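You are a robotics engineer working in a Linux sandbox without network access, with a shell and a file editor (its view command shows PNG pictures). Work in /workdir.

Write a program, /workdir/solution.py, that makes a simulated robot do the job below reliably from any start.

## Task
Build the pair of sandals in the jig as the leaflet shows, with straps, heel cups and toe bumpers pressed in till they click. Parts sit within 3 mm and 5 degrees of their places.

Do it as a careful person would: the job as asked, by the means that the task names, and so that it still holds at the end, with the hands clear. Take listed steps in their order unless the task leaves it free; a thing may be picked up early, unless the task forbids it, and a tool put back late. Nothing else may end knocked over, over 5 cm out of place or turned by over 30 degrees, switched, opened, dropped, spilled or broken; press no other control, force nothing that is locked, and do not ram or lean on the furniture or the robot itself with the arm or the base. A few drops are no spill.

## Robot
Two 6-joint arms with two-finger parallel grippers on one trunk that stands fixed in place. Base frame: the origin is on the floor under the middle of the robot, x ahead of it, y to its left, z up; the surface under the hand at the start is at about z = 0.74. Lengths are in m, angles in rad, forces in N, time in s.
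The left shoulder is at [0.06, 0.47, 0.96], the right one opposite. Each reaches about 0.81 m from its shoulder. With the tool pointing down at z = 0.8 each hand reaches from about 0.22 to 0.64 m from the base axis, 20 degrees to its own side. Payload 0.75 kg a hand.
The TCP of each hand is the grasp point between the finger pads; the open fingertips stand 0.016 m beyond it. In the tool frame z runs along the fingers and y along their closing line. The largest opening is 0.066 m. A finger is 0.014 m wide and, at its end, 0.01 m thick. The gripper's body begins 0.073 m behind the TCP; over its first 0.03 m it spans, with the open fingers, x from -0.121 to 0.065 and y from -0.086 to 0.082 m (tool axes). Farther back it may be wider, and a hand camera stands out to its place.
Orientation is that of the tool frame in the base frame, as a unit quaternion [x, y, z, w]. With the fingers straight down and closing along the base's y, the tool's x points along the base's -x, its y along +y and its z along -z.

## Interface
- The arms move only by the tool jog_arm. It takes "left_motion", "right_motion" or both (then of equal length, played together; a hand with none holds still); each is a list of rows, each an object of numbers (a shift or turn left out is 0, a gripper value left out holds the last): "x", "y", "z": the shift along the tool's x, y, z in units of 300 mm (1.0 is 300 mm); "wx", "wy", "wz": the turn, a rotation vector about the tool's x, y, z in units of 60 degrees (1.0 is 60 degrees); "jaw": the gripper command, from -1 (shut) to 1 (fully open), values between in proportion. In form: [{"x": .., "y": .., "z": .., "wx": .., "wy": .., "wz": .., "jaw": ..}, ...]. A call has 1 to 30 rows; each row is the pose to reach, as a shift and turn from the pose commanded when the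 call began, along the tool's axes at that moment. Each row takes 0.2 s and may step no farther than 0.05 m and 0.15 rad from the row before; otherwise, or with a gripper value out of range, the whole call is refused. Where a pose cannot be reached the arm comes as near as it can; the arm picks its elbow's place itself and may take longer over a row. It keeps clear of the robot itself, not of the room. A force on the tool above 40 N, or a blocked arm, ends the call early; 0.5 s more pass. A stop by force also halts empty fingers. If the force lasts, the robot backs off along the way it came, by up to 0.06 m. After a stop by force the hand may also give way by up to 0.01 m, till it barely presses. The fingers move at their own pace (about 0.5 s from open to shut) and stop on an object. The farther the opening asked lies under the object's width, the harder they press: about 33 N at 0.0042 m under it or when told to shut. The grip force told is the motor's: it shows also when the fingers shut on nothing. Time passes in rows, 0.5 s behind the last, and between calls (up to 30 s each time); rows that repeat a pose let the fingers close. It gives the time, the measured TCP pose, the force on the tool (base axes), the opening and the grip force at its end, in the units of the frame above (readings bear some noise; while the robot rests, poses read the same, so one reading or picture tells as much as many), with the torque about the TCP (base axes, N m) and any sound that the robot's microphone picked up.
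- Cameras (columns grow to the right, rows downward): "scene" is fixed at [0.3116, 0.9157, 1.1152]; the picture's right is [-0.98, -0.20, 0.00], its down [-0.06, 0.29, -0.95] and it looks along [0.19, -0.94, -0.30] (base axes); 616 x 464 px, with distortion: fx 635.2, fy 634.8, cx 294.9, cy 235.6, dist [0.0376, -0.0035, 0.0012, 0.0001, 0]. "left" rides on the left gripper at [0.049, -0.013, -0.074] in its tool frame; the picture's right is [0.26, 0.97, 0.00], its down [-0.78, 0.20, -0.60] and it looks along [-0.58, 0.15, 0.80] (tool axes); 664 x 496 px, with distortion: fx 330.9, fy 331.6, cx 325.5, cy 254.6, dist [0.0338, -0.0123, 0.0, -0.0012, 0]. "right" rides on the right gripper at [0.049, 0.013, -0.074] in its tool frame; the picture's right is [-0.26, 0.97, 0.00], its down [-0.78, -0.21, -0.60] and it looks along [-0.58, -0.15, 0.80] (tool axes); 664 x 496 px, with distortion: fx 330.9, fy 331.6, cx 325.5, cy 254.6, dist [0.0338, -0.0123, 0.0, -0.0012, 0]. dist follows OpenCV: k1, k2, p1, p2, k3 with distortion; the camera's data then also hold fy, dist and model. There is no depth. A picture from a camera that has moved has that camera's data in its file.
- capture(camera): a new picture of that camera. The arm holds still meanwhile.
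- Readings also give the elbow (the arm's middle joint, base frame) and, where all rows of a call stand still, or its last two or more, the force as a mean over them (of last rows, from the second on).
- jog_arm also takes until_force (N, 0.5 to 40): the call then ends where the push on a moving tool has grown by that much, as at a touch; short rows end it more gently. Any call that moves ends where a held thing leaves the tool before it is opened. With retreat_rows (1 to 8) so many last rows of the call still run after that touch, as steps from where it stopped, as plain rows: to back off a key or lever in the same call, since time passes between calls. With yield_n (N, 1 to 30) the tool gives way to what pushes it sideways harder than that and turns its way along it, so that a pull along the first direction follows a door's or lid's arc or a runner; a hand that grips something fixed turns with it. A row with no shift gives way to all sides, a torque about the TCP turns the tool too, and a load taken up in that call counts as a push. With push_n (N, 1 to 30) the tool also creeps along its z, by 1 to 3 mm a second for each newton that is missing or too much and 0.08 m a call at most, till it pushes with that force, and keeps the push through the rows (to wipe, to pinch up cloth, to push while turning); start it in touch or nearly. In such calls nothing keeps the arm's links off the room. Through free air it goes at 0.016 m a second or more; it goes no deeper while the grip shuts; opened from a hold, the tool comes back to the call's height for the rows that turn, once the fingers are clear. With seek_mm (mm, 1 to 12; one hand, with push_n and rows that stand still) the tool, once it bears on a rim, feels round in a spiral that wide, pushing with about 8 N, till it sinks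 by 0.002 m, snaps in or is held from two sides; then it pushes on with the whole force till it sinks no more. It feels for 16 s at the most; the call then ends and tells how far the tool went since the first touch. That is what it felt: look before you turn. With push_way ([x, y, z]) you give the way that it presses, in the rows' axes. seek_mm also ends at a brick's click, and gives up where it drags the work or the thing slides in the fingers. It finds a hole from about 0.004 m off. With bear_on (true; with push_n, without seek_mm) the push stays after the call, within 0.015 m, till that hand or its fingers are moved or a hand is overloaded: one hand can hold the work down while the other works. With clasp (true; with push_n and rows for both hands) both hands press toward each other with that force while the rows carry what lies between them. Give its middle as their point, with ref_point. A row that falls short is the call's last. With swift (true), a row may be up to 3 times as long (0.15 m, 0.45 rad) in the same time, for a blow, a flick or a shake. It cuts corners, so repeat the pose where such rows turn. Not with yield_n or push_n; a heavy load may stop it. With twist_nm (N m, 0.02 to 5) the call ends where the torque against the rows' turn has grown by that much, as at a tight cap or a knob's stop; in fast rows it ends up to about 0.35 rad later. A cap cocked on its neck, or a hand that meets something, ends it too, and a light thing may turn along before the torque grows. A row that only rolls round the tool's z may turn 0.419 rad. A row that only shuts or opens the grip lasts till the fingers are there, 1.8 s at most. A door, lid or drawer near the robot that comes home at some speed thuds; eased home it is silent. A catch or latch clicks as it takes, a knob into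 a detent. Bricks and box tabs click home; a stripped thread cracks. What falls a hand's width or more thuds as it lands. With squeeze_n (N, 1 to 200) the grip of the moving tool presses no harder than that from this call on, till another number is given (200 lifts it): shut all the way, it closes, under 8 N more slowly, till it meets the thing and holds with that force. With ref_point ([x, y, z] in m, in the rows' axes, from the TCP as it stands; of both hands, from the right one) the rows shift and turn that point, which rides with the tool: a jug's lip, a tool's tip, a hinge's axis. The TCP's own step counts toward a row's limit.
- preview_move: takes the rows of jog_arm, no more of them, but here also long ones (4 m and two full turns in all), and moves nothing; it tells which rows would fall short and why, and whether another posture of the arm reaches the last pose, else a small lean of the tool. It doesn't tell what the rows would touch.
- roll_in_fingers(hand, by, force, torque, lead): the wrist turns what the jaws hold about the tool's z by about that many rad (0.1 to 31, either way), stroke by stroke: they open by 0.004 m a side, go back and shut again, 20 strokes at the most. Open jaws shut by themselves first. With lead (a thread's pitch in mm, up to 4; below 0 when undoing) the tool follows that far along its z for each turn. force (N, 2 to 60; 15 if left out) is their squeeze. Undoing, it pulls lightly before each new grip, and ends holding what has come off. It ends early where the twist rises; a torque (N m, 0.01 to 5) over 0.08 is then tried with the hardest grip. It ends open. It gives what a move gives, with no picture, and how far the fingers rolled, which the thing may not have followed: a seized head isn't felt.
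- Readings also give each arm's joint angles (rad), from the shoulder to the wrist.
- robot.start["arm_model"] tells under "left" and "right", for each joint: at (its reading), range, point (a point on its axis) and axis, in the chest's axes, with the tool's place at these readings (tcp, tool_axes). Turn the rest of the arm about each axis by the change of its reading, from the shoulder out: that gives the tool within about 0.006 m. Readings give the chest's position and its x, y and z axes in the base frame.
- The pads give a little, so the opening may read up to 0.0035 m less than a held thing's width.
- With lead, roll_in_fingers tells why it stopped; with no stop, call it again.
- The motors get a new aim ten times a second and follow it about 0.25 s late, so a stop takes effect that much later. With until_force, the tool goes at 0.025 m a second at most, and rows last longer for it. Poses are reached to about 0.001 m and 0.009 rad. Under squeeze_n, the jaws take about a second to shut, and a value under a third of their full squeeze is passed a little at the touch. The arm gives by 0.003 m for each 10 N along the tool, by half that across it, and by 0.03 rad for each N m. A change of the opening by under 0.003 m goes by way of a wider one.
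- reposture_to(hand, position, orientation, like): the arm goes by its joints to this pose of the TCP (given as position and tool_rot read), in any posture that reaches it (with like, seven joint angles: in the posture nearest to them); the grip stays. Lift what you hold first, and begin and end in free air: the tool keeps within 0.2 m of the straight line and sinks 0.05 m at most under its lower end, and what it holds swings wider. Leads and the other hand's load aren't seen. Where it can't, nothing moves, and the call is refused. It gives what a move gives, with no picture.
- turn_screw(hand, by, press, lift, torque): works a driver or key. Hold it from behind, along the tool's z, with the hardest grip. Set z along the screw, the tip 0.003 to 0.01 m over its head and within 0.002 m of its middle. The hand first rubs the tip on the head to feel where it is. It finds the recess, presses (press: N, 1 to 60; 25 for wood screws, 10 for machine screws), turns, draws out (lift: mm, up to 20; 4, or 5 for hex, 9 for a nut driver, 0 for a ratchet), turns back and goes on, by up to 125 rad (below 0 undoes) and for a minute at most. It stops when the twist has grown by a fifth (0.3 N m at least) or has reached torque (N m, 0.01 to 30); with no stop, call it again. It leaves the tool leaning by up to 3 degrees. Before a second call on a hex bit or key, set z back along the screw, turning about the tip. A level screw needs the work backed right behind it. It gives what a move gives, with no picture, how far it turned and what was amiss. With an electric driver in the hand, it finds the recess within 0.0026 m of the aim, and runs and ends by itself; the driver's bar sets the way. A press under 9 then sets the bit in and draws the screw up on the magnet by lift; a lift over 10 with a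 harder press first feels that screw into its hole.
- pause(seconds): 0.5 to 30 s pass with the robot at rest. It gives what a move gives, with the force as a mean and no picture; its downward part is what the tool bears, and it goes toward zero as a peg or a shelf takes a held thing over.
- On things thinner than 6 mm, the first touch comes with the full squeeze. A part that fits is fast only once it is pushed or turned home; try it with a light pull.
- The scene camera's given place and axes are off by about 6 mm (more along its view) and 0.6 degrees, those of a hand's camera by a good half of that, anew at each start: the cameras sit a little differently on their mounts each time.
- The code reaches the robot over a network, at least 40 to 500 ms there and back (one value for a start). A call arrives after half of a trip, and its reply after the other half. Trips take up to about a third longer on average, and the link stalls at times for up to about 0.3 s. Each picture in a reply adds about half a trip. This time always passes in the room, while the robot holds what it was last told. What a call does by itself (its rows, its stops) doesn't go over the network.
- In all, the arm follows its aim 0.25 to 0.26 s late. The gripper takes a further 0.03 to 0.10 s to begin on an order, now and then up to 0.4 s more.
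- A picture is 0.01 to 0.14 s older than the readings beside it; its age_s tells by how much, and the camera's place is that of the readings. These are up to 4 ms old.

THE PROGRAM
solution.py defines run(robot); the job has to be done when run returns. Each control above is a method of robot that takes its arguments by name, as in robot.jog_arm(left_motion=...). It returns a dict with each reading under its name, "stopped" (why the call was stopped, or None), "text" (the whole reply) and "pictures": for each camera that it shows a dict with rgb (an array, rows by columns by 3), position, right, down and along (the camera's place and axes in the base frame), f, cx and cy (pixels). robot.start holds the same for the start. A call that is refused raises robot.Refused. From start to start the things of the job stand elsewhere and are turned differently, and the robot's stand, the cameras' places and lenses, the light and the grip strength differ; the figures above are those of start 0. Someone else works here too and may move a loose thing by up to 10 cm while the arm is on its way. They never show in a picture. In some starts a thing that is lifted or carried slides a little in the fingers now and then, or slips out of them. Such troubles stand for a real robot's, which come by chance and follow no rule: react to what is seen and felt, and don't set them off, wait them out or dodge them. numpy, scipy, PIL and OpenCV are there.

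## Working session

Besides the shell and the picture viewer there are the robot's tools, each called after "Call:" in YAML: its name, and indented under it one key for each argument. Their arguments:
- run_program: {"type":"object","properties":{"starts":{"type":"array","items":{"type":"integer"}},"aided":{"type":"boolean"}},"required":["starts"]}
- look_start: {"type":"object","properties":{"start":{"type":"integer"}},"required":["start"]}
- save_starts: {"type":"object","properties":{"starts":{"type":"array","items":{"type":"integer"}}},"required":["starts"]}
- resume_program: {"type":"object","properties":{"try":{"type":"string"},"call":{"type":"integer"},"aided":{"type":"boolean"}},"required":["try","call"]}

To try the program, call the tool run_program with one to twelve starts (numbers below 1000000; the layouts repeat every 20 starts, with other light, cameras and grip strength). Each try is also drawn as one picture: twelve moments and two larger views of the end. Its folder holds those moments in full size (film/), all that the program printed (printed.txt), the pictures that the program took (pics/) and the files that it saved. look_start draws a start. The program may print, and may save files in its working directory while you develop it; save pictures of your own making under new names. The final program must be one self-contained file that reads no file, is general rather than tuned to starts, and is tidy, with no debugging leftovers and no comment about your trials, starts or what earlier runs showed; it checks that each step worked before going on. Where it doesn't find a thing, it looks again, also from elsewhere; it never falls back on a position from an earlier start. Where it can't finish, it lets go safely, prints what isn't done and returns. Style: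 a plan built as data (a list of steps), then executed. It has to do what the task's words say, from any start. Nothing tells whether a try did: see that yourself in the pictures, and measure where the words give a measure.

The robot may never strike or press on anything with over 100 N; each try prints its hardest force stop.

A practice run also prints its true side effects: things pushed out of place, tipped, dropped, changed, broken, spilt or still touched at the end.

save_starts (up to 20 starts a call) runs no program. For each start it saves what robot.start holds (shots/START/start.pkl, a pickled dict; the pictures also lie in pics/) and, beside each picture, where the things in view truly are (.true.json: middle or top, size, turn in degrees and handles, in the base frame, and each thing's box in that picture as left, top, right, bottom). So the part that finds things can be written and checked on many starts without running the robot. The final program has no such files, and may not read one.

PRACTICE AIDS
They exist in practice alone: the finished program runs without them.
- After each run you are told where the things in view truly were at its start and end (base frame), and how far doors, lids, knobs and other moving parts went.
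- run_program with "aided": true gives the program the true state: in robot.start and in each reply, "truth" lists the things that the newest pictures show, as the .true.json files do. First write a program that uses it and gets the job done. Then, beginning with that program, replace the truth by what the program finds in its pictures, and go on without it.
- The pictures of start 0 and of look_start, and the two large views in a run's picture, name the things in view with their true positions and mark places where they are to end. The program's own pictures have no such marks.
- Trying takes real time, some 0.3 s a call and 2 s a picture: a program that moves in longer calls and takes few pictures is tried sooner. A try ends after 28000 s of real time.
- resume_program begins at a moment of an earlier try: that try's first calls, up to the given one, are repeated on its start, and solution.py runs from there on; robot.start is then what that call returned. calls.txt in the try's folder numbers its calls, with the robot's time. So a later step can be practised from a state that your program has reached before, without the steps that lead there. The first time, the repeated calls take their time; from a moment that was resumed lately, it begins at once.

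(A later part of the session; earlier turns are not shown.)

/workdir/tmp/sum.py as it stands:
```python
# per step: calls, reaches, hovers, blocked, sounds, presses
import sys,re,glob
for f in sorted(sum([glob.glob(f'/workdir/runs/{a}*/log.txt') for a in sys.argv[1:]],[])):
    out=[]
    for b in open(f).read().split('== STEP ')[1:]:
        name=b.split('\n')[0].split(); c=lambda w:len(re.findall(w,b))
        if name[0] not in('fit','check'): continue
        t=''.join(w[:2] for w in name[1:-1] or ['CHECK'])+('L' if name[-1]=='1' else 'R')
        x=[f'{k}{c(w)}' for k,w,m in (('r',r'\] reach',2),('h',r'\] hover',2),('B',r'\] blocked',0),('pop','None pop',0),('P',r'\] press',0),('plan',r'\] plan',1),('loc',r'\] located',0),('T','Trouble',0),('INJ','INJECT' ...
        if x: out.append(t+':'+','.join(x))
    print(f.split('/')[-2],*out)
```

Call:
run_program:
  starts: [67,73,60,61,62,63,64,65,66,68,69,70]
  aided: true

```text
start 67: the program ran to its end; ended at 1024 s after 499 calls; force stops 0; side effects: none; picture: runs/029_start67/film.png
truly, at the start (base frame, m): left outsole middle [0.469, 0.154, 0.746], turned 2.0 degrees; left footbed middle [0.444, 0.272, 0.746], turned -2.0 degrees; heel cushion middle [0.38, 0.354, 0.75], turned 39.0 degrees; ball cushion middle [0.452, 0.356, 0.75], turned -20.0 degrees; shank middle [0.558, 0.369, 0.747], turned -18.0 degrees; right outsole middle [0.5, -0.239, 0.746], turned 8.0 degrees; right footbed middle [0.426, -0.35, 0.746], turned 3.0 degrees; heel cushion middle [0.365, -0.44, 0.75], turned 24.0 degrees; ball cushion middle [0.501, -0.48, 0.75], turned -36.0 degrees; shank middle [0.589, -0.435, 0.747], turned 23.0 degrees; heel cup middle [0.64, -0.007, 0.77], turned 0.0 degrees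; toe bumper middle [0.64, 0.076, 0.762], turned 0.0 degrees; instep strap middle [0.64, 0.159, 0.777], turned 0.0 degrees; middle strap middle [0.64, 0.242, 0.772], turned 0.0 degrees; toe strap middle [0.64, 0.325, 0.768], turned 0.0 degrees; heel cup middle [0.64, -0.093, 0.77], turned 0.0 degrees
truly, at the end (base frame, m): left outsole middle [0.464, 0.01, 0.751], turned 0.0 degrees; left footbed middle [0.464, 0.01, 0.763], turned 0.0 degrees; heel cushion middle [0.4, 0.012, 0.76], turned 45.0 degrees; ball cushion middle [0.5, 0.01, 0.76], turned 1.0 degrees; right outsole middle [0.464, -0.11, 0.751], turned -1.0 degrees; right footbed middle [0.464, -0.11, 0.763], turned -1.0 degrees; heel cushion middle [0.4, -0.112, 0.76], turned 14.0 degrees; ball cushion middle [0.501, -0.11, 0.76], turned -1.0 degrees; heel cup middle [0.378, 0.012, 0.777], turned 0.0 degrees; toe bumper middle [0.551, 0.006, 0.769], turned 0.0 degrees; instep strap middle [0.451, 0.013, 0.784], turned 1.0 degrees; middle strap middle [0.483, 0.012, 0.779], turned 0.0 degrees; toe strap middle [0.515, 0.009, 0.774], turned 1.0 degrees; heel cup middle [0.378, -0.111, 0.777], turned 0.0 degrees; toe bumper middle [0.551, -0.106, 0.769], turned 0.0 degrees; instep strap middle [0.451, -0.112, 0.784], turned -1.0 degrees
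Both sandals are built.
calls 499 pics 134 real 1137 cpu 163

start 73: the program ran to its end; ended at 957 s after 468 calls; force stops 0; side effects: none; picture: runs/029_start73/film.png
truly, at the start (base frame, m): left outsole middle [0.494, 0.12, 0.746], turned 0.0 degrees; left footbed middle [0.479, 0.258, 0.746], turned -8.0 degrees; heel cushion middle [0.47, 0.383, 0.75], turned 24.0 degrees; ball cushion middle [0.402, 0.384, 0.75], turned -11.0 degrees; shank middle [0.505, 0.329, 0.747], turned 2.0 degrees; right outsole middle [0.491, -0.242, 0.746], turned 8.0 degrees; right footbed middle [0.454, -0.353, 0.746], turned 5.0 degrees; heel cushion middle [0.347, -0.449, 0.75], turned -14.0 degrees; ball cushion middle [0.431, -0.457, 0.75], turned 10.0 degrees; shank middle [0.581, -0.428, 0.747], turned 11.0 degrees; heel cup middle [0.64, -0.007, 0.77], turned 0.0 degrees; toe bumper middle [0.64, 0.076, 0.762], turned 0.0 degrees; instep strap middle [0.64, 0.159, 0.777], turned 0.0 degrees; middle strap middle [0.64, 0.242, 0.772], turned 0.0 degrees; toe strap middle [0.64, 0.325, 0.768], turned 0.0 degrees; heel cup middle [0.64, -0.093, 0.77], turned 0.0 degrees
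truly, at the end (base frame, m): left outsole middle [0.464, 0.01, 0.751], turned 0.0 degrees; left footbed middle [0.464, 0.01, 0.763], turned 1.0 degrees; heel cushion middle [0.399, 0.011, 0.76], turned 25.0 degrees; ball cushion middle [0.5, 0.01, 0.76], turned 1.0 degrees; right outsole middle [0.464, -0.11, 0.751], turned 0.0 degrees; right footbed middle [0.464, -0.11, 0.763], turned 0.0 degrees; heel cushion middle [0.399, -0.112, 0.76], turned -26.0 degrees; ball cushion middle [0.5, -0.111, 0.76], turned -1.0 degrees; heel cup middle [0.378, 0.012, 0.777], turned 0.0 degrees; toe bumper middle [0.551, 0.006, 0.769], turned 1.0 degrees; instep strap middle [0.451, 0.012, 0.784], turned 1.0 degrees; middle strap middle [0.483, 0.012, 0.779], turned 1.0 degrees; toe strap middle [0.515, 0.009, 0.774], turned 1.0 degrees; heel cup middle [0.378, -0.112, 0.777], turned -1.0 degrees; toe bumper middle [0.551, -0.106, 0.769], turned -1.0 degrees; instep strap middle [0.451, -0.113, 0.784], turned -1.0 degrees
Both sandals are built.
calls 468 pics 130 real 1081 cpu 156

start 60: the program ran to its end; ended at 1120 s after 488 calls; force stops 0; side effects: none; picture: runs/029_start60/film.png
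truly, at the start (base frame, m): left outsole middle [0.487, 0.14, 0.746], turned -4.0 degrees; left footbed middle [0.445, 0.25, 0.746], turned -10.0 degrees; heel cushion middle [0.517, 0.38, 0.75], turned 15.0 degrees; ball cushion middle [0.579, 0.366, 0.75], turned 7.0 degrees; shank middle [0.464, 0.372, 0.747], turned -29.0 degrees; right outsole middle [0.482, -0.233, 0.746], turned -4.0 degrees; right footbed middle [0.48, -0.358, 0.746], turned 10.0 degrees; heel cushion middle [0.343, -0.425, 0.75], turned 29.0 degrees; ball cushion middle [0.455, -0.483, 0.75], turned 1.0 degrees; shank middle [0.467, -0.441, 0.747], turned 24.0 degrees; heel cup middle [0.64, -0.007, 0.77], turned 0.0 degrees; toe bumper middle [0.64, 0.076, 0.762], turned 0.0 degrees; instep strap middle [0.64, 0.159, 0.777], turned 0.0 degrees; middle strap middle [0.64, 0.242, 0.772], turned 0.0 degrees; toe strap middle [0.64, 0.325, 0.768], turned 0.0 degrees; heel cup middle [0.64, -0.093, 0.77], turned 0.0 degrees
truly, at the end (base frame, m): left outsole middle [0.464, 0.01, 0.751], turned 0.0 degrees; left footbed middle [0.464, 0.011, 0.763], turned 1.0 degrees; heel cushion middle [0.4, 0.012, 0.76], turned 18.0 degrees; ball cushion middle [0.501, 0.01, 0.76], turned 1.0 degrees; right outsole middle [0.464, -0.111, 0.751], turned 0.0 degrees; right footbed middle [0.464, -0.111, 0.763], turned 0.0 degrees; heel cushion middle [0.4, -0.113, 0.76], turned 23.0 degrees; ball cushion middle [0.5, -0.111, 0.76], turned -1.0 degrees; heel cup middle [0.378, 0.011, 0.777], turned 0.0 degrees; toe bumper middle [0.551, 0.006, 0.769], turned 1.0 degrees; instep strap middle [0.451, 0.012, 0.784], turned 1.0 degrees; middle strap middle [0.483, 0.012, 0.779], turned 1.0 degrees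; toe strap middle [0.515, 0.009, 0.774], turned 1.0 degrees; heel cup middle [0.378, -0.112, 0.777], turned 0.0 degrees; toe bumper middle [0.551, -0.106, 0.769], turned 0.0 degrees; instep strap middle [0.451, -0.113, 0.784], turned 0.0 degrees
Both sandals are built.
calls 488 pics 131 real 1143 cpu 155

start 61: the program ran to its end; ended at 871 s after 452 calls; force stops 0; side effects: none; picture: runs/029_start61/film.png
truly, at the start (base frame, m): left outsole middle [0.469, 0.135, 0.746], turned 1.0 degrees; left footbed middle [0.428, 0.257, 0.746], turned 8.0 degrees; heel cushion middle [0.356, 0.366, 0.75], turned 2.0 degrees; ball cushion middle [0.415, 0.388, 0.75], turned 22.0 degrees; shank middle [0.585, 0.354, 0.747], turned -19.0 degrees; right outsole middle [0.451, -0.249, 0.746], turned 2.0 degrees; right footbed middle [0.438, -0.359, 0.746], turned 10.0 degrees; heel cushion middle [0.386, -0.485, 0.75], turned -12.0 degrees; ball cushion middle [0.437, -0.47, 0.75], turned 3.0 degrees; shank middle [0.557, -0.475, 0.747], turned 11.0 degrees; heel cup middle [0.64, -0.007, 0.77], turned 0.0 degrees; toe bumper middle [0.64, 0.076, 0.762], turned 0.0 degrees; instep strap middle [0.64, 0.159, 0.777], turned 0.0 degrees; middle strap middle [0.64, 0.242, 0.772], turned 0.0 degrees; toe strap middle [0.64, 0.325, 0.768], turned 0.0 degrees; heel cup middle [0.64, -0.093, 0.77], turned 0.0 degrees
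truly, at the end (base frame, m): left outsole middle [0.464, 0.011, 0.751], turned 0.0 degrees; left footbed middle [0.464, 0.011, 0.763], turned 0.0 degrees; heel cushion middle [0.399, 0.012, 0.76], turned -1.0 degrees; ball cushion middle [0.5, 0.011, 0.76], turned 1.0 degrees; right outsole middle [0.464, -0.11, 0.751], turned -1.0 degrees; right footbed middle [0.464, -0.11, 0.763], turned -1.0 degrees; heel cushion middle [0.4, -0.112, 0.76], turned -15.0 degrees; ball cushion middle [0.5, -0.11, 0.76], turned -1.0 degrees; heel cup middle [0.378, 0.012, 0.777], turned 1.0 degrees; toe bumper middle [0.551, 0.006, 0.769], turned 0.0 degrees; instep strap middle [0.451, 0.013, 0.784], turned 0.0 degrees; middle strap middle [0.483, 0.012, 0.779], turned 0.0 degrees; toe strap middle [0.515, 0.009, 0.774], turned 0.0 degrees; heel cup middle [0.378, -0.111, 0.777], turned 0.0 degrees; toe bumper middle [0.551, -0.106, 0.769], turned -1.0 degrees; instep strap middle [0.451, -0.112, 0.784], turned -1.0 degrees
Both sandals are built.
calls 452 pics 120 real 983 cpu 129

start 62: the program ran to its end; ended at 1008 s after 480 calls; force stops 0; side effects: none; picture: runs/029_start62/film.png
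truly, at the start (base frame, m): left outsole middle [0.439, 0.132, 0.746], turned -3.0 degrees; left footbed middle [0.439, 0.242, 0.746], turned 9.0 degrees; heel cushion middle [0.36, 0.371, 0.75], turned 4.0 degrees; ball cushion middle [0.477, 0.375, 0.75], turned -14.0 degrees; shank middle [0.573, 0.323, 0.747], turned 23.0 degrees; right outsole middle [0.46, -0.241, 0.746], turned -2.0 degrees; right footbed middle [0.455, -0.344, 0.746], turned -2.0 degrees; heel cushion middle [0.427, -0.468, 0.75], turned -11.0 degrees; ball cushion middle [0.479, -0.49, 0.75], turned 9.0 degrees; shank middle [0.562, -0.458, 0.747], turned -6.0 degrees; heel cup middle [0.64, -0.007, 0.77], turned 0.0 degrees; toe bumper middle [0.64, 0.076, 0.762], turned 0.0 degrees; instep strap middle [0.64, 0.159, 0.777], turned 0.0 degrees; middle strap middle [0.64, 0.242, 0.772], turned 0.0 degrees; toe strap middle [0.64, 0.325, 0.768], turned 0.0 degrees; heel cup middle [0.64, -0.093, 0.77], turned 0.0 degrees
truly, at the end (base frame, m): left outsole middle [0.464, 0.01, 0.751], turned 0.0 degrees; left footbed middle [0.464, 0.01, 0.763], turned 0.0 degrees; heel cushion middle [0.4, 0.012, 0.76], turned 13.0 degrees; ball cushion middle [0.501, 0.01, 0.76], turned 1.0 degrees; right outsole middle [0.464, -0.111, 0.751], turned 0.0 degrees; right footbed middle [0.464, -0.111, 0.763], turned 0.0 degrees; heel cushion middle [0.4, -0.113, 0.76], turned -7.0 degrees; ball cushion middle [0.5, -0.11, 0.76], turned 0.0 degrees; heel cup middle [0.378, 0.012, 0.777], turned 1.0 degrees; toe bumper middle [0.551, 0.006, 0.769], turned 1.0 degrees; instep strap middle [0.451, 0.012, 0.784], turned 1.0 degrees; middle strap middle [0.483, 0.012, 0.779], turned 1.0 degrees; toe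 strap middle [0.515, 0.009, 0.774], turned 1.0 degrees; heel cup middle [0.378, -0.112, 0.777], turned 0.0 degrees; toe bumper middle [0.551, -0.106, 0.769], turned 0.0 degrees; instep strap middle [0.451, -0.113, 0.784], turned 0.0 degrees
Both sandals are built.
calls 480 pics 128 real 1103 cpu 138

start 63: the program ran to its end; ended at 960 s after 485 calls; force stops 0; side effects: none; picture: runs/029_start63/film.png
truly, at the start (base frame, m): left outsole middle [0.492, 0.15, 0.746], turned -1.0 degrees; left footbed middle [0.443, 0.256, 0.746], turned 0.0 degrees; heel cushion middle [0.406, 0.362, 0.75], turned 16.0 degrees; ball cushion middle [0.451, 0.355, 0.75], turned 1.0 degrees; shank middle [0.5, 0.391, 0.747], turned 6.0 degrees; right outsole middle [0.437, -0.227, 0.746], turned 0.0 degrees; right footbed middle [0.434, -0.37, 0.746], turned -3.0 degrees; heel cushion middle [0.37, -0.441, 0.75], turned -4.0 degrees; ball cushion middle [0.415, -0.487, 0.75], turned 11.0 degrees; shank middle [0.529, -0.485, 0.747], turned -4.0 degrees; heel cup middle [0.64, -0.007, 0.77], turned 0.0 degrees; toe bumper middle [0.64, 0.076, 0.762], turned 0.0 degrees; instep strap middle [0.64, 0.159, 0.777], turned 0.0 degrees; middle strap middle [0.64, 0.242, 0.772], turned 0.0 degrees; toe strap middle [0.64, 0.325, 0.768], turned 0.0 degrees; heel cup middle [0.64, -0.093, 0.77], turned 0.0 degrees
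truly, at the end (base frame, m): left outsole middle [0.464, 0.01, 0.751], turned 0.0 degrees; left footbed middle [0.464, 0.01, 0.763], turned 0.0 degrees; heel cushion middle [0.399, 0.012, 0.76], turned 18.0 degrees; ball cushion middle [0.5, 0.011, 0.76], turned 1.0 degrees; right outsole middle [0.464, -0.11, 0.751], turned 0.0 degrees; right footbed middle [0.464, -0.111, 0.763], turned 0.0 degrees; heel cushion middle [0.4, -0.112, 0.76], turned -7.0 degrees; ball cushion middle [0.5, -0.11, 0.76], turned -1.0 degrees; heel cup middle [0.378, 0.012, 0.777], turned 1.0 degrees; toe bumper middle [0.551, 0.006, 0.769], turned 1.0 degrees; instep strap middle [0.451, 0.013, 0.784], turned 1.0 degrees; middle strap middle [0.483, 0.012, 0.779], turned 1.0 degrees; toe strap middle [0.515, 0.009, 0.774], turned 1.0 degrees; heel cup middle [0.378, -0.112, 0.777], turned 0.0 degrees; toe bumper middle [0.551, -0.106, 0.769], turned 0.0 degrees; instep strap middle [0.451, -0.113, 0.784], turned -1.0 degrees
Both sandals are built.
calls 485 pics 125 real 1035 cpu 132

start 64: the program ran to its end; ended at 1039 s after 488 calls; force stops 0; side effects: none; picture: runs/029_start64/film.png
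truly, at the start (base frame, m): left outsole middle [0.489, 0.149, 0.746], turned 4.0 degrees; left footbed middle [0.496, 0.268, 0.746], turned -5.0 degrees; heel cushion middle [0.356, 0.262, 0.75], turned -23.0 degrees; ball cushion middle [0.459, 0.361, 0.75], turned -21.0 degrees; shank middle [0.559, 0.366, 0.747], turned -14.0 degrees; right outsole middle [0.507, -0.221, 0.746], turned 0.0 degrees; right footbed middle [0.437, -0.356, 0.746], turned -12.0 degrees; heel cushion middle [0.438, -0.493, 0.75], turned 9.0 degrees; ball cushion middle [0.579, -0.432, 0.75], turned 9.0 degrees; shank middle [0.534, -0.471, 0.747], turned 2.0 degrees; heel cup middle [0.64, -0.007, 0.77], turned 0.0 degrees; toe bumper middle [0.64, 0.076, 0.762], turned 0.0 degrees; instep strap middle [0.64, 0.159, 0.777], turned 0.0 degrees; middle strap middle [0.64, 0.242, 0.772], turned 0.0 degrees; toe strap middle [0.64, 0.325, 0.768], turned 0.0 degrees; heel cup middle [0.64, -0.093, 0.77], turned 0.0 degrees
truly, at the end (base frame, m): left outsole middle [0.464, 0.01, 0.751], turned 0.0 degrees; left footbed middle [0.464, 0.01, 0.763], turned 0.0 degrees; heel cushion middle [0.399, 0.012, 0.76], turned -22.0 degrees; ball cushion middle [0.5, 0.01, 0.76], turned 1.0 degrees; right outsole middle [0.464, -0.11, 0.751], turned -1.0 degrees; right footbed middle [0.464, -0.11, 0.763], turned -1.0 degrees; heel cushion middle [0.4, -0.112, 0.76], turned 0.0 degrees; ball cushion middle [0.5, -0.11, 0.76], turned 0.0 degrees; heel cup middle [0.378, 0.012, 0.777], turned 1.0 degrees; toe bumper middle [0.551, 0.006, 0.769], turned 1.0 degrees; instep strap middle [0.451, 0.013, 0.784], turned 1.0 degrees; middle strap middle [0.483, 0.012, 0.779], turned 0.0 degrees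; toe strap middle [0.515, 0.009, 0.774], turned 1.0 degrees; heel cup middle [0.378, -0.112, 0.777], turned 0.0 degrees; toe bumper middle [0.551, -0.106, 0.769], turned 0.0 degrees; instep strap middle [0.451, -0.113, 0.784], turned -1.0 degrees
Trouble: the right footbed slipped from the fingers. Both sandals are built.
calls 488 pics 130 real 1098 cpu 141

start 65: the program ran to its end; ended at 921 s after 457 calls; force stops 0; side effects: none; picture: runs/029_start65/film.png
truly, at the start (base frame, m): left outsole middle [0.505, 0.134, 0.746], turned 5.0 degrees; left footbed middle [0.428, 0.262, 0.746], turned -4.0 degrees; heel cushion middle [0.47, 0.394, 0.75], turned 30.0 degrees; ball cushion middle [0.459, 0.344, 0.75], turned 7.0 degrees; shank middle [0.573, 0.373, 0.747], turned -25.0 degrees; right outsole middle [0.475, -0.237, 0.746], turned 7.0 degrees; right footbed middle [0.449, -0.364, 0.746], turned -1.0 degrees; heel cushion middle [0.44, -0.492, 0.75], turned -12.0 degrees; ball cushion middle [0.431, -0.434, 0.75], turned -28.0 degrees; shank middle [0.553, -0.467, 0.747], turned 14.0 degrees; heel cup middle [0.64, -0.007, 0.77], turned 0.0 degrees; toe bumper middle [0.64, 0.076, 0.762], turned 0.0 degrees; instep strap middle [0.64, 0.159, 0.777], turned 0.0 degrees; middle strap middle [0.64, 0.242, 0.772], turned 0.0 degrees; toe strap middle [0.64, 0.325, 0.768], turned 0.0 degrees; heel cup middle [0.64, -0.093, 0.77], turned 0.0 degrees
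truly, at the end (base frame, m): left outsole middle [0.464, 0.01, 0.751], turned 1.0 degrees; left footbed middle [0.465, 0.01, 0.763], turned 1.0 degrees; heel cushion middle [0.4, 0.011, 0.76], turned 23.0 degrees; ball cushion middle [0.501, 0.01, 0.76], turned 1.0 degrees; right outsole middle [0.464, -0.11, 0.751], turned 0.0 degrees; right footbed middle [0.464, -0.111, 0.763], turned 0.0 degrees; heel cushion middle [0.399, -0.113, 0.76], turned -18.0 degrees; ball cushion middle [0.5, -0.11, 0.76], turned 0.0 degrees; heel cup middle [0.378, 0.011, 0.777], turned -1.0 degrees; toe bumper middle [0.551, 0.006, 0.769], turned 1.0 degrees; instep strap middle [0.451, 0.012, 0.784], turned 2.0 degrees; middle strap middle [0.483, 0.012, 0.779], turned 1.0 degrees; toe strap middle [0.515, 0.009, 0.774], turned 1.0 degrees; heel cup middle [0.378, -0.112, 0.777], turned 0.0 degrees; toe bumper middle [0.551, -0.106, 0.769], turned 0.0 degrees; instep strap middle [0.451, -0.113, 0.784], turned 0.0 degrees
Both sandals are built.
calls 457 pics 122 real 1002 cpu 129

start 66: the program ran to its end; ended at 1106 s after 531 calls; force stops 0; side effects: none; picture: runs/029_start66/film.png
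truly, at the start (base frame, m): left outsole middle [0.429, 0.13, 0.746], turned -1.0 degrees; left footbed middle [0.458, 0.257, 0.746], turned -10.0 degrees; heel cushion middle [0.354, 0.383, 0.75], turned -20.0 degrees; ball cushion middle [0.424, 0.341, 0.75], turned -4.0 degrees; shank middle [0.483, 0.336, 0.747], turned -10.0 degrees; right outsole middle [0.458, -0.247, 0.746], turned 6.0 degrees; right footbed middle [0.459, -0.367, 0.746], turned 1.0 degrees; heel cushion middle [0.378, -0.457, 0.75], turned 15.0 degrees; ball cushion middle [0.441, -0.483, 0.75], turned -20.0 degrees; shank middle [0.463, -0.435, 0.747], turned -7.0 degrees; heel cup middle [0.64, -0.007, 0.77], turned 0.0 degrees; toe bumper middle [0.64, 0.076, 0.762], turned 0.0 degrees; instep strap middle [0.64, 0.159, 0.777], turned 0.0 degrees; middle strap middle [0.64, 0.242, 0.772], turned 0.0 degrees; toe strap middle [0.64, 0.325, 0.768], turned 0.0 degrees; heel cup middle [0.64, -0.093, 0.77], turned 0.0 degrees
truly, at the end (base frame, m): left outsole middle [0.465, 0.01, 0.751], turned 0.0 degrees; left footbed middle [0.464, 0.011, 0.763], turned 0.0 degrees; heel cushion middle [0.4, 0.013, 0.76], turned -16.0 degrees; ball cushion middle [0.501, 0.01, 0.76], turned 0.0 degrees; right outsole middle [0.464, -0.11, 0.751], turned 0.0 degrees; right footbed middle [0.464, -0.11, 0.763], turned 0.0 degrees; heel cushion middle [0.4, -0.112, 0.76], turned 0.0 degrees; ball cushion middle [0.501, -0.11, 0.76], turned -1.0 degrees; heel cup middle [0.378, 0.013, 0.777], turned 0.0 degrees; toe bumper middle [0.551, 0.006, 0.769], turned 0.0 degrees; instep strap middle [0.451, 0.013, 0.784], turned 0.0 degrees; middle strap middle [0.483, 0.012, 0.779], turned 0.0 degrees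; toe strap middle [0.515, 0.009, 0.774], turned 0.0 degrees; heel cup middle [0.378, -0.112, 0.777], turned 0.0 degrees; toe bumper middle [0.551, -0.106, 0.769], turned 0.0 degrees; instep strap middle [0.451, -0.113, 0.784], turned -1.0 degrees
Trouble: the left footbed slipped from the fingers. Both sandals are built.
calls 531 pics 134 real 1155 cpu 145

start 68: the program ran to its end; ended at 983 s after 449 calls; force stops 0; side effects: none; picture: runs/029_start68/film.png
truly, at the start (base frame, m): left outsole middle [0.478, 0.139, 0.746], turned 5.0 degrees; left footbed middle [0.453, 0.261, 0.746], turned -9.0 degrees; heel cushion middle [0.342, 0.339, 0.75], turned -11.0 degrees; ball cushion middle [0.443, 0.379, 0.75], turned 19.0 degrees; shank middle [0.531, 0.371, 0.747], turned -14.0 degrees; right outsole middle [0.442, -0.24, 0.746], turned 10.0 degrees; right footbed middle [0.437, -0.37, 0.746], turned -2.0 degrees; heel cushion middle [0.469, -0.489, 0.75], turned 3.0 degrees; ball cushion middle [0.412, -0.483, 0.75], turned -3.0 degrees; shank middle [0.592, -0.449, 0.747], turned -16.0 degrees; heel cup middle [0.64, -0.007, 0.77], turned 0.0 degrees; toe bumper middle [0.64, 0.076, 0.762], turned 0.0 degrees; instep strap middle [0.64, 0.159, 0.777], turned 0.0 degrees; middle strap middle [0.64, 0.242, 0.772], turned 0.0 degrees; toe strap middle [0.64, 0.325, 0.768], turned 0.0 degrees; heel cup middle [0.64, -0.093, 0.77], turned 0.0 degrees
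truly, at the end (base frame, m): left outsole middle [0.464, 0.01, 0.751], turned 0.0 degrees; left footbed middle [0.464, 0.01, 0.763], turned 1.0 degrees; heel cushion middle [0.4, 0.012, 0.76], turned -15.0 degrees; ball cushion middle [0.501, 0.011, 0.76], turned 1.0 degrees; right outsole middle [0.464, -0.111, 0.751], turned 0.0 degrees; right footbed middle [0.464, -0.111, 0.763], turned 0.0 degrees; heel cushion middle [0.399, -0.112, 0.76], turned 0.0 degrees; ball cushion middle [0.501, -0.11, 0.76], turned 0.0 degrees; heel cup middle [0.378, 0.011, 0.777], turned 1.0 degrees; toe bumper middle [0.551, 0.006, 0.769], turned 1.0 degrees; instep strap middle [0.451, 0.012, 0.784], turned 1.0 degrees; middle strap middle [0.483, 0.012, 0.779], turned 1.0 degrees; toe strap middle [0.515, 0.009, 0.774], turned 1.0 degrees; heel cup middle [0.378, -0.113, 0.777], turned 0.0 degrees; toe bumper middle [0.551, -0.106, 0.769], turned -1.0 degrees; instep strap middle [0.451, -0.113, 0.784], turned 0.0 degrees
Both sandals are built.
calls 449 pics 119 real 1039 cpu 129

start 69: the program ran to its end; ended at 950 s after 468 calls; force stops 0; side effects: none; picture: runs/029_start69/film.png
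truly, at the start (base frame, m): left outsole middle [0.46, 0.138, 0.746], turned 0.0 degrees; left footbed middle [0.492, 0.268, 0.746], turned -4.0 degrees; heel cushion middle [0.427, 0.387, 0.75], turned -26.0 degrees; ball cushion middle [0.352, 0.229, 0.75], turned 10.0 degrees; shank middle [0.488, 0.346, 0.747], turned -21.0 degrees; right outsole middle [0.461, -0.247, 0.746], turned 6.0 degrees; right footbed middle [0.436, -0.361, 0.746], turned 0.0 degrees; heel cushion middle [0.371, -0.467, 0.75], turned -35.0 degrees; ball cushion middle [0.434, -0.45, 0.75], turned 21.0 degrees; shank middle [0.574, -0.432, 0.747], turned -14.0 degrees; heel cup middle [0.64, -0.007, 0.77], turned 0.0 degrees; toe bumper middle [0.64, 0.076, 0.762], turned 0.0 degrees; instep strap middle [0.64, 0.159, 0.777], turned 0.0 degrees; middle strap middle [0.64, 0.242, 0.772], turned 0.0 degrees; toe strap middle [0.64, 0.325, 0.768], turned 0.0 degrees; heel cup middle [0.64, -0.093, 0.77], turned 0.0 degrees
truly, at the end (base frame, m): left outsole middle [0.464, 0.01, 0.751], turned 1.0 degrees; left footbed middle [0.464, 0.01, 0.763], turned 1.0 degrees; heel cushion middle [0.399, 0.011, 0.76], turned -29.0 degrees; ball cushion middle [0.5, 0.01, 0.76], turned 0.0 degrees; right outsole middle [0.464, -0.111, 0.751], turned 0.0 degrees; right footbed middle [0.464, -0.111, 0.763], turned 0.0 degrees; heel cushion middle [0.4, -0.113, 0.76], turned -36.0 degrees; ball cushion middle [0.501, -0.11, 0.76], turned 0.0 degrees; heel cup middle [0.378, 0.011, 0.777], turned 1.0 degrees; toe bumper middle [0.551, 0.006, 0.769], turned 0.0 degrees; instep strap middle [0.451, 0.012, 0.784], turned 1.0 degrees; middle strap middle [0.483, 0.012, 0.779], turned 1.0 degrees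; toe strap middle [0.515, 0.009, 0.774], turned 1.0 degrees; heel cup middle [0.378, -0.112, 0.777], turned 0.0 degrees; toe bumper middle [0.551, -0.106, 0.769], turned -1.0 degrees; instep strap middle [0.451, -0.113, 0.784], turned 0.0 degrees
Trouble: the right footbed slipped from the fingers. Both sandals are built.
calls 468 pics 125 real 1026 cpu 135

start 70: the program ran to its end; ended at 1236 s after 617 calls; force stops 0; side effects: none; picture: runs/029_start70/film.png
truly, at the start (base frame, m): left outsole middle [0.511, 0.129, 0.746], turned 3.0 degrees; left footbed middle [0.48, 0.259, 0.746], turned 7.0 degrees; heel cushion middle [0.455, 0.357, 0.75], turned 4.0 degrees; ball cushion middle [0.501, 0.388, 0.75], turned -25.0 degrees; shank middle [0.585, 0.375, 0.747], turned 18.0 degrees; right outsole middle [0.433, -0.226, 0.746], turned -4.0 degrees; right footbed middle [0.451, -0.369, 0.746], turned 2.0 degrees; heel cushion middle [0.431, -0.47, 0.75], turned 5.0 degrees; ball cushion middle [0.539, -0.479, 0.75], turned 11.0 degrees; shank middle [0.482, -0.48, 0.747], turned 29.0 degrees; heel cup middle [0.64, -0.007, 0.77], turned 0.0 degrees; toe bumper middle [0.64, 0.076, 0.762], turned 0.0 degrees; instep strap middle [0.64, 0.159, 0.777], turned 0.0 degrees; middle strap middle [0.64, 0.242, 0.772], turned 0.0 degrees; toe strap middle [0.64, 0.325, 0.768], turned 0.0 degrees; heel cup middle [0.64, -0.093, 0.77], turned 0.0 degrees
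truly, at the end (base frame, m): left outsole middle [0.464, 0.01, 0.751], turned 0.0 degrees; left footbed middle [0.464, 0.01, 0.763], turned 1.0 degrees; heel cushion middle [0.4, 0.012, 0.76], turned 11.0 degrees; ball cushion middle [0.5, 0.01, 0.76], turned 2.0 degrees; right outsole middle [0.464, -0.11, 0.751], turned 0.0 degrees; right footbed middle [0.464, -0.111, 0.763], turned 0.0 degrees; heel cushion middle [0.4, -0.113, 0.76], turned 5.0 degrees; ball cushion middle [0.5, -0.111, 0.76], turned -1.0 degrees; heel cup middle [0.378, 0.011, 0.777], turned 0.0 degrees; toe bumper middle [0.551, 0.006, 0.769], turned 0.0 degrees; instep strap middle [0.451, 0.012, 0.784], turned 1.0 degrees; middle strap middle [0.483, 0.012, 0.779], turned 1.0 degrees; toe strap middle [0.515, 0.009, 0.774], turned 0.0 degrees; heel cup middle [0.378, -0.112, 0.777], turned 0.0 degrees; toe bumper middle [0.551, -0.106, 0.769], turned 0.0 degrees; instep strap middle [0.451, -0.113, 0.784], turned 0.0 degrees
Trouble: the right outsole is no longer in its place. Trouble: the left footbed slipped from the fingers. Both sandals are built.
calls 617 pics 161 real 1339 cpu 171
```

```bash
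cd /workdir; python tmp/sum.py 029 | cut -c1-250; p(){ echo "--- $1 $2"; awk -v a="STEP fit $2\$" '$0~/== STEP/{f=($0~a)} f' runs/029_start$1/log.txt | grep -v "reach\b\|draw" | cut -c1-125; }; grep -B12 -A14 "no longer" runs/029_start70/log.txt | grep -v "reach\b" | cut -c1-130
```

```text
029_start60 shL:h3,B1 tobuR:r4 mistL:h3 instL:pop1,P1 mistR:loc1 instR:r3,B1
029_start61 ouL:r3 tobuR:r3,pop1,P1 tobuL:pop1,P3
029_start62 shR:r3,loc1 bacuL:h3,B1 hecuR:r3 hecuL:pop1,P1 tobuR:pop1,P1 tostL:pop1,P3 mistL:pop1,P1
029_start63 bacuL:h3,B1 hecuR:r3 tostL:h3 mistL:pop1,P1 instL:r3,pop1,P1
029_start64 ouL:h3 shL:r3,plan2,loc1 foR:plan2,loc1,T1 foL:h3 tobuR:r3 mistL:r3,pop1,P1 instL:pop1,P1
029_start65 bacuR:B1 hecuR:r3 hecuL:r3 mistL:pop1,P1 tostR:pop1,P1
029_start66 foL:r4,plan2,loc1,T1 tobuL:r3,h4,B1,pop1,P1 instL:r3 tostR:pop1,P1 mistR:pop1,P1 instR:r4,h3
029_start67 bacuL:plan3,loc1 foR:plan2,loc1 tobuR:pop1,P1 mistL:pop1,P3 instR:pop1,P7
029_start68 shL:r4 mistL:pop1,P3 instL:r3
029_start69 foR:plan3,loc1,T1 tobuR:pop1,P2 instL:pop1,P1
029_start70 ouL:r3 shL:h4,B1 hecuL:r3 bacuR:h3,B1 foR:h4,plan2,loc2,T1 foL:r3,plan2,loc1,T1 hecuL:h6,B4 tobuL:r3 tostL:h3 mistL:r4 tostR:r3 mistR:pop1,P1 instR:h3
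029_start73 bacuL:plan3,loc1 hecuL:r3 tobuR:h3 tostL:h3 mistL:pop1,P1 mistR:pop1,P1
[209] check left shank True 0.63
[209] check left ball cushion True 0.96
[209] == STEP check -1
[214] check right heel cushion True 0.85
[214] check right shank True 0.71
[214] check right ball cushion True 0.87
[214] == STEP fit footbed -1
[214] plan right footbed right [-26.   0.   8.  54.   0.   0.] (10, 0) cost 1 start 0 end 1 site 0 1 
[217] seen 0.96 [-0.5  1.6 -0.  -0.  -0.  -0.3]
[219] gap 0.054 0.054
[220] held 0.93 [ 0.7  0.1  0.   0.1 -0.  -0.3]
Trouble: the right outsole is no longer in its place.
[227] sink -1 2 [-1.  -0.2 -0.7  0.1  0.2 -0.3] 0
[229] placed right footbed [-1.1 -0.4 -0.8  0.1 -0.2 -0.4] 0.96 0
[234] examine right outsole 0.8 [ 0.2  0.1 -0.3 -0.4 -0.2 -0.1]
[236] examine right outsole 0.82 [-0.5 -0.7  0.   0.3 -0.   0.3]
[236] located right outsole True [ 0.4711 -0.1176  0.7453] [-0.  0. -1.]
[240] examine right footbed 0.95 [-0.4  0.2  0.1 -0.   0.1 -0.1]
[244] examine right footbed 0.97 [ 0.  -0.4 -0.2  0.2 -0.   0. ]
[244] located right footbed False [ 0.4403 -0.2987  0.74  ] [-0.  0. 30.]
[244] plan right footbed right [-26.   0.   8.  54.   0.   0.] (10, 0) cost 31 start 0 end 1 site 0 1 
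[246] seen 0.96 [-0.1 -0.1 -0.   0.  -0.   0. ]
[248] gap 0.0542 0.054
[249] held 0.94 [ 1.1 -0.   0.3  0.1  0.   0.2]
[258] hover 4 [-1.5 -0.5 16.1 -0.2  0.3 -0.2] 0.92
```

```bash
cd /workdir && ls && wc -l src/*.py && cat mk.py && ls runs | tail -5
```

```text
build.py
dev.py
explore_lib.py
kin.py
mk.py
mkexp.py
params.json
params.py
pics
runs
shots
solution.py
src
start0
tmp
   88 src/a_head.py
  137 src/b_shapes.py
  138 src/c_models.py
  190 src/d_picture.py
  289 src/e_arm.py
  323 src/f_world.py
  208 src/g_plan.py
  493 src/h_job.py
 1866 total
import sys,build,pickle,base64,zlib,re
src=build.source()
if sys.argv[1:]==['final']: src=''.join(l for l in src.splitlines(True) if 'world.note(' not in l and not l.rstrip().endswith('# note'))
else:
    inject,resume='[]','None'
    if sys.argv[1:2]==['resume']:
        run,n=sys.argv[2],int(sys.argv[3]); f=open(f'/workdir/runs/{run}/looks.pkl','rb')
        while True:
            d=pickle.load(f)
            if d['n']>=n: break
        steps=[int(m.group(1)) for m in re.finditer(r'^\[(\d+)\] == STEP',open(f'/workdir/runs/{run}/log.txt').read(),re.M)]
        first=sum(k<d['n'] for k in steps)-1
        resume=repr(base64.b64encode(zlib.compress(pickle.dumps((first,d['before'])))).decode())
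        print('resume at call',d['n']-1,'step',first); inject=(sys.argv[4:] or ['[]'])[0]
    elif sys.argv[1:2]==['exp']: pass
    elif sys.argv[1:]: inject=sys.argv[1]
    src='import os\nfor _k in("OMP_NUM_THREADS","OPENBLAS_NUM_THREADS"): os.environ[_k]="1"\n'+src+open('/workdir/dev.py').read().replace('@INJECT@',inject).replace('@RESUME@',resume)
if sys.argv[1:2]==['exp']: src+=open(sys.argv[2]).read()
open('/workdir/solution.py','w').write(src); compile(src,'solution.py','exec'); print(len(src.splitlines()),'lines')
029_start67
029_start68
029_start69
029_start70
029_start73
```

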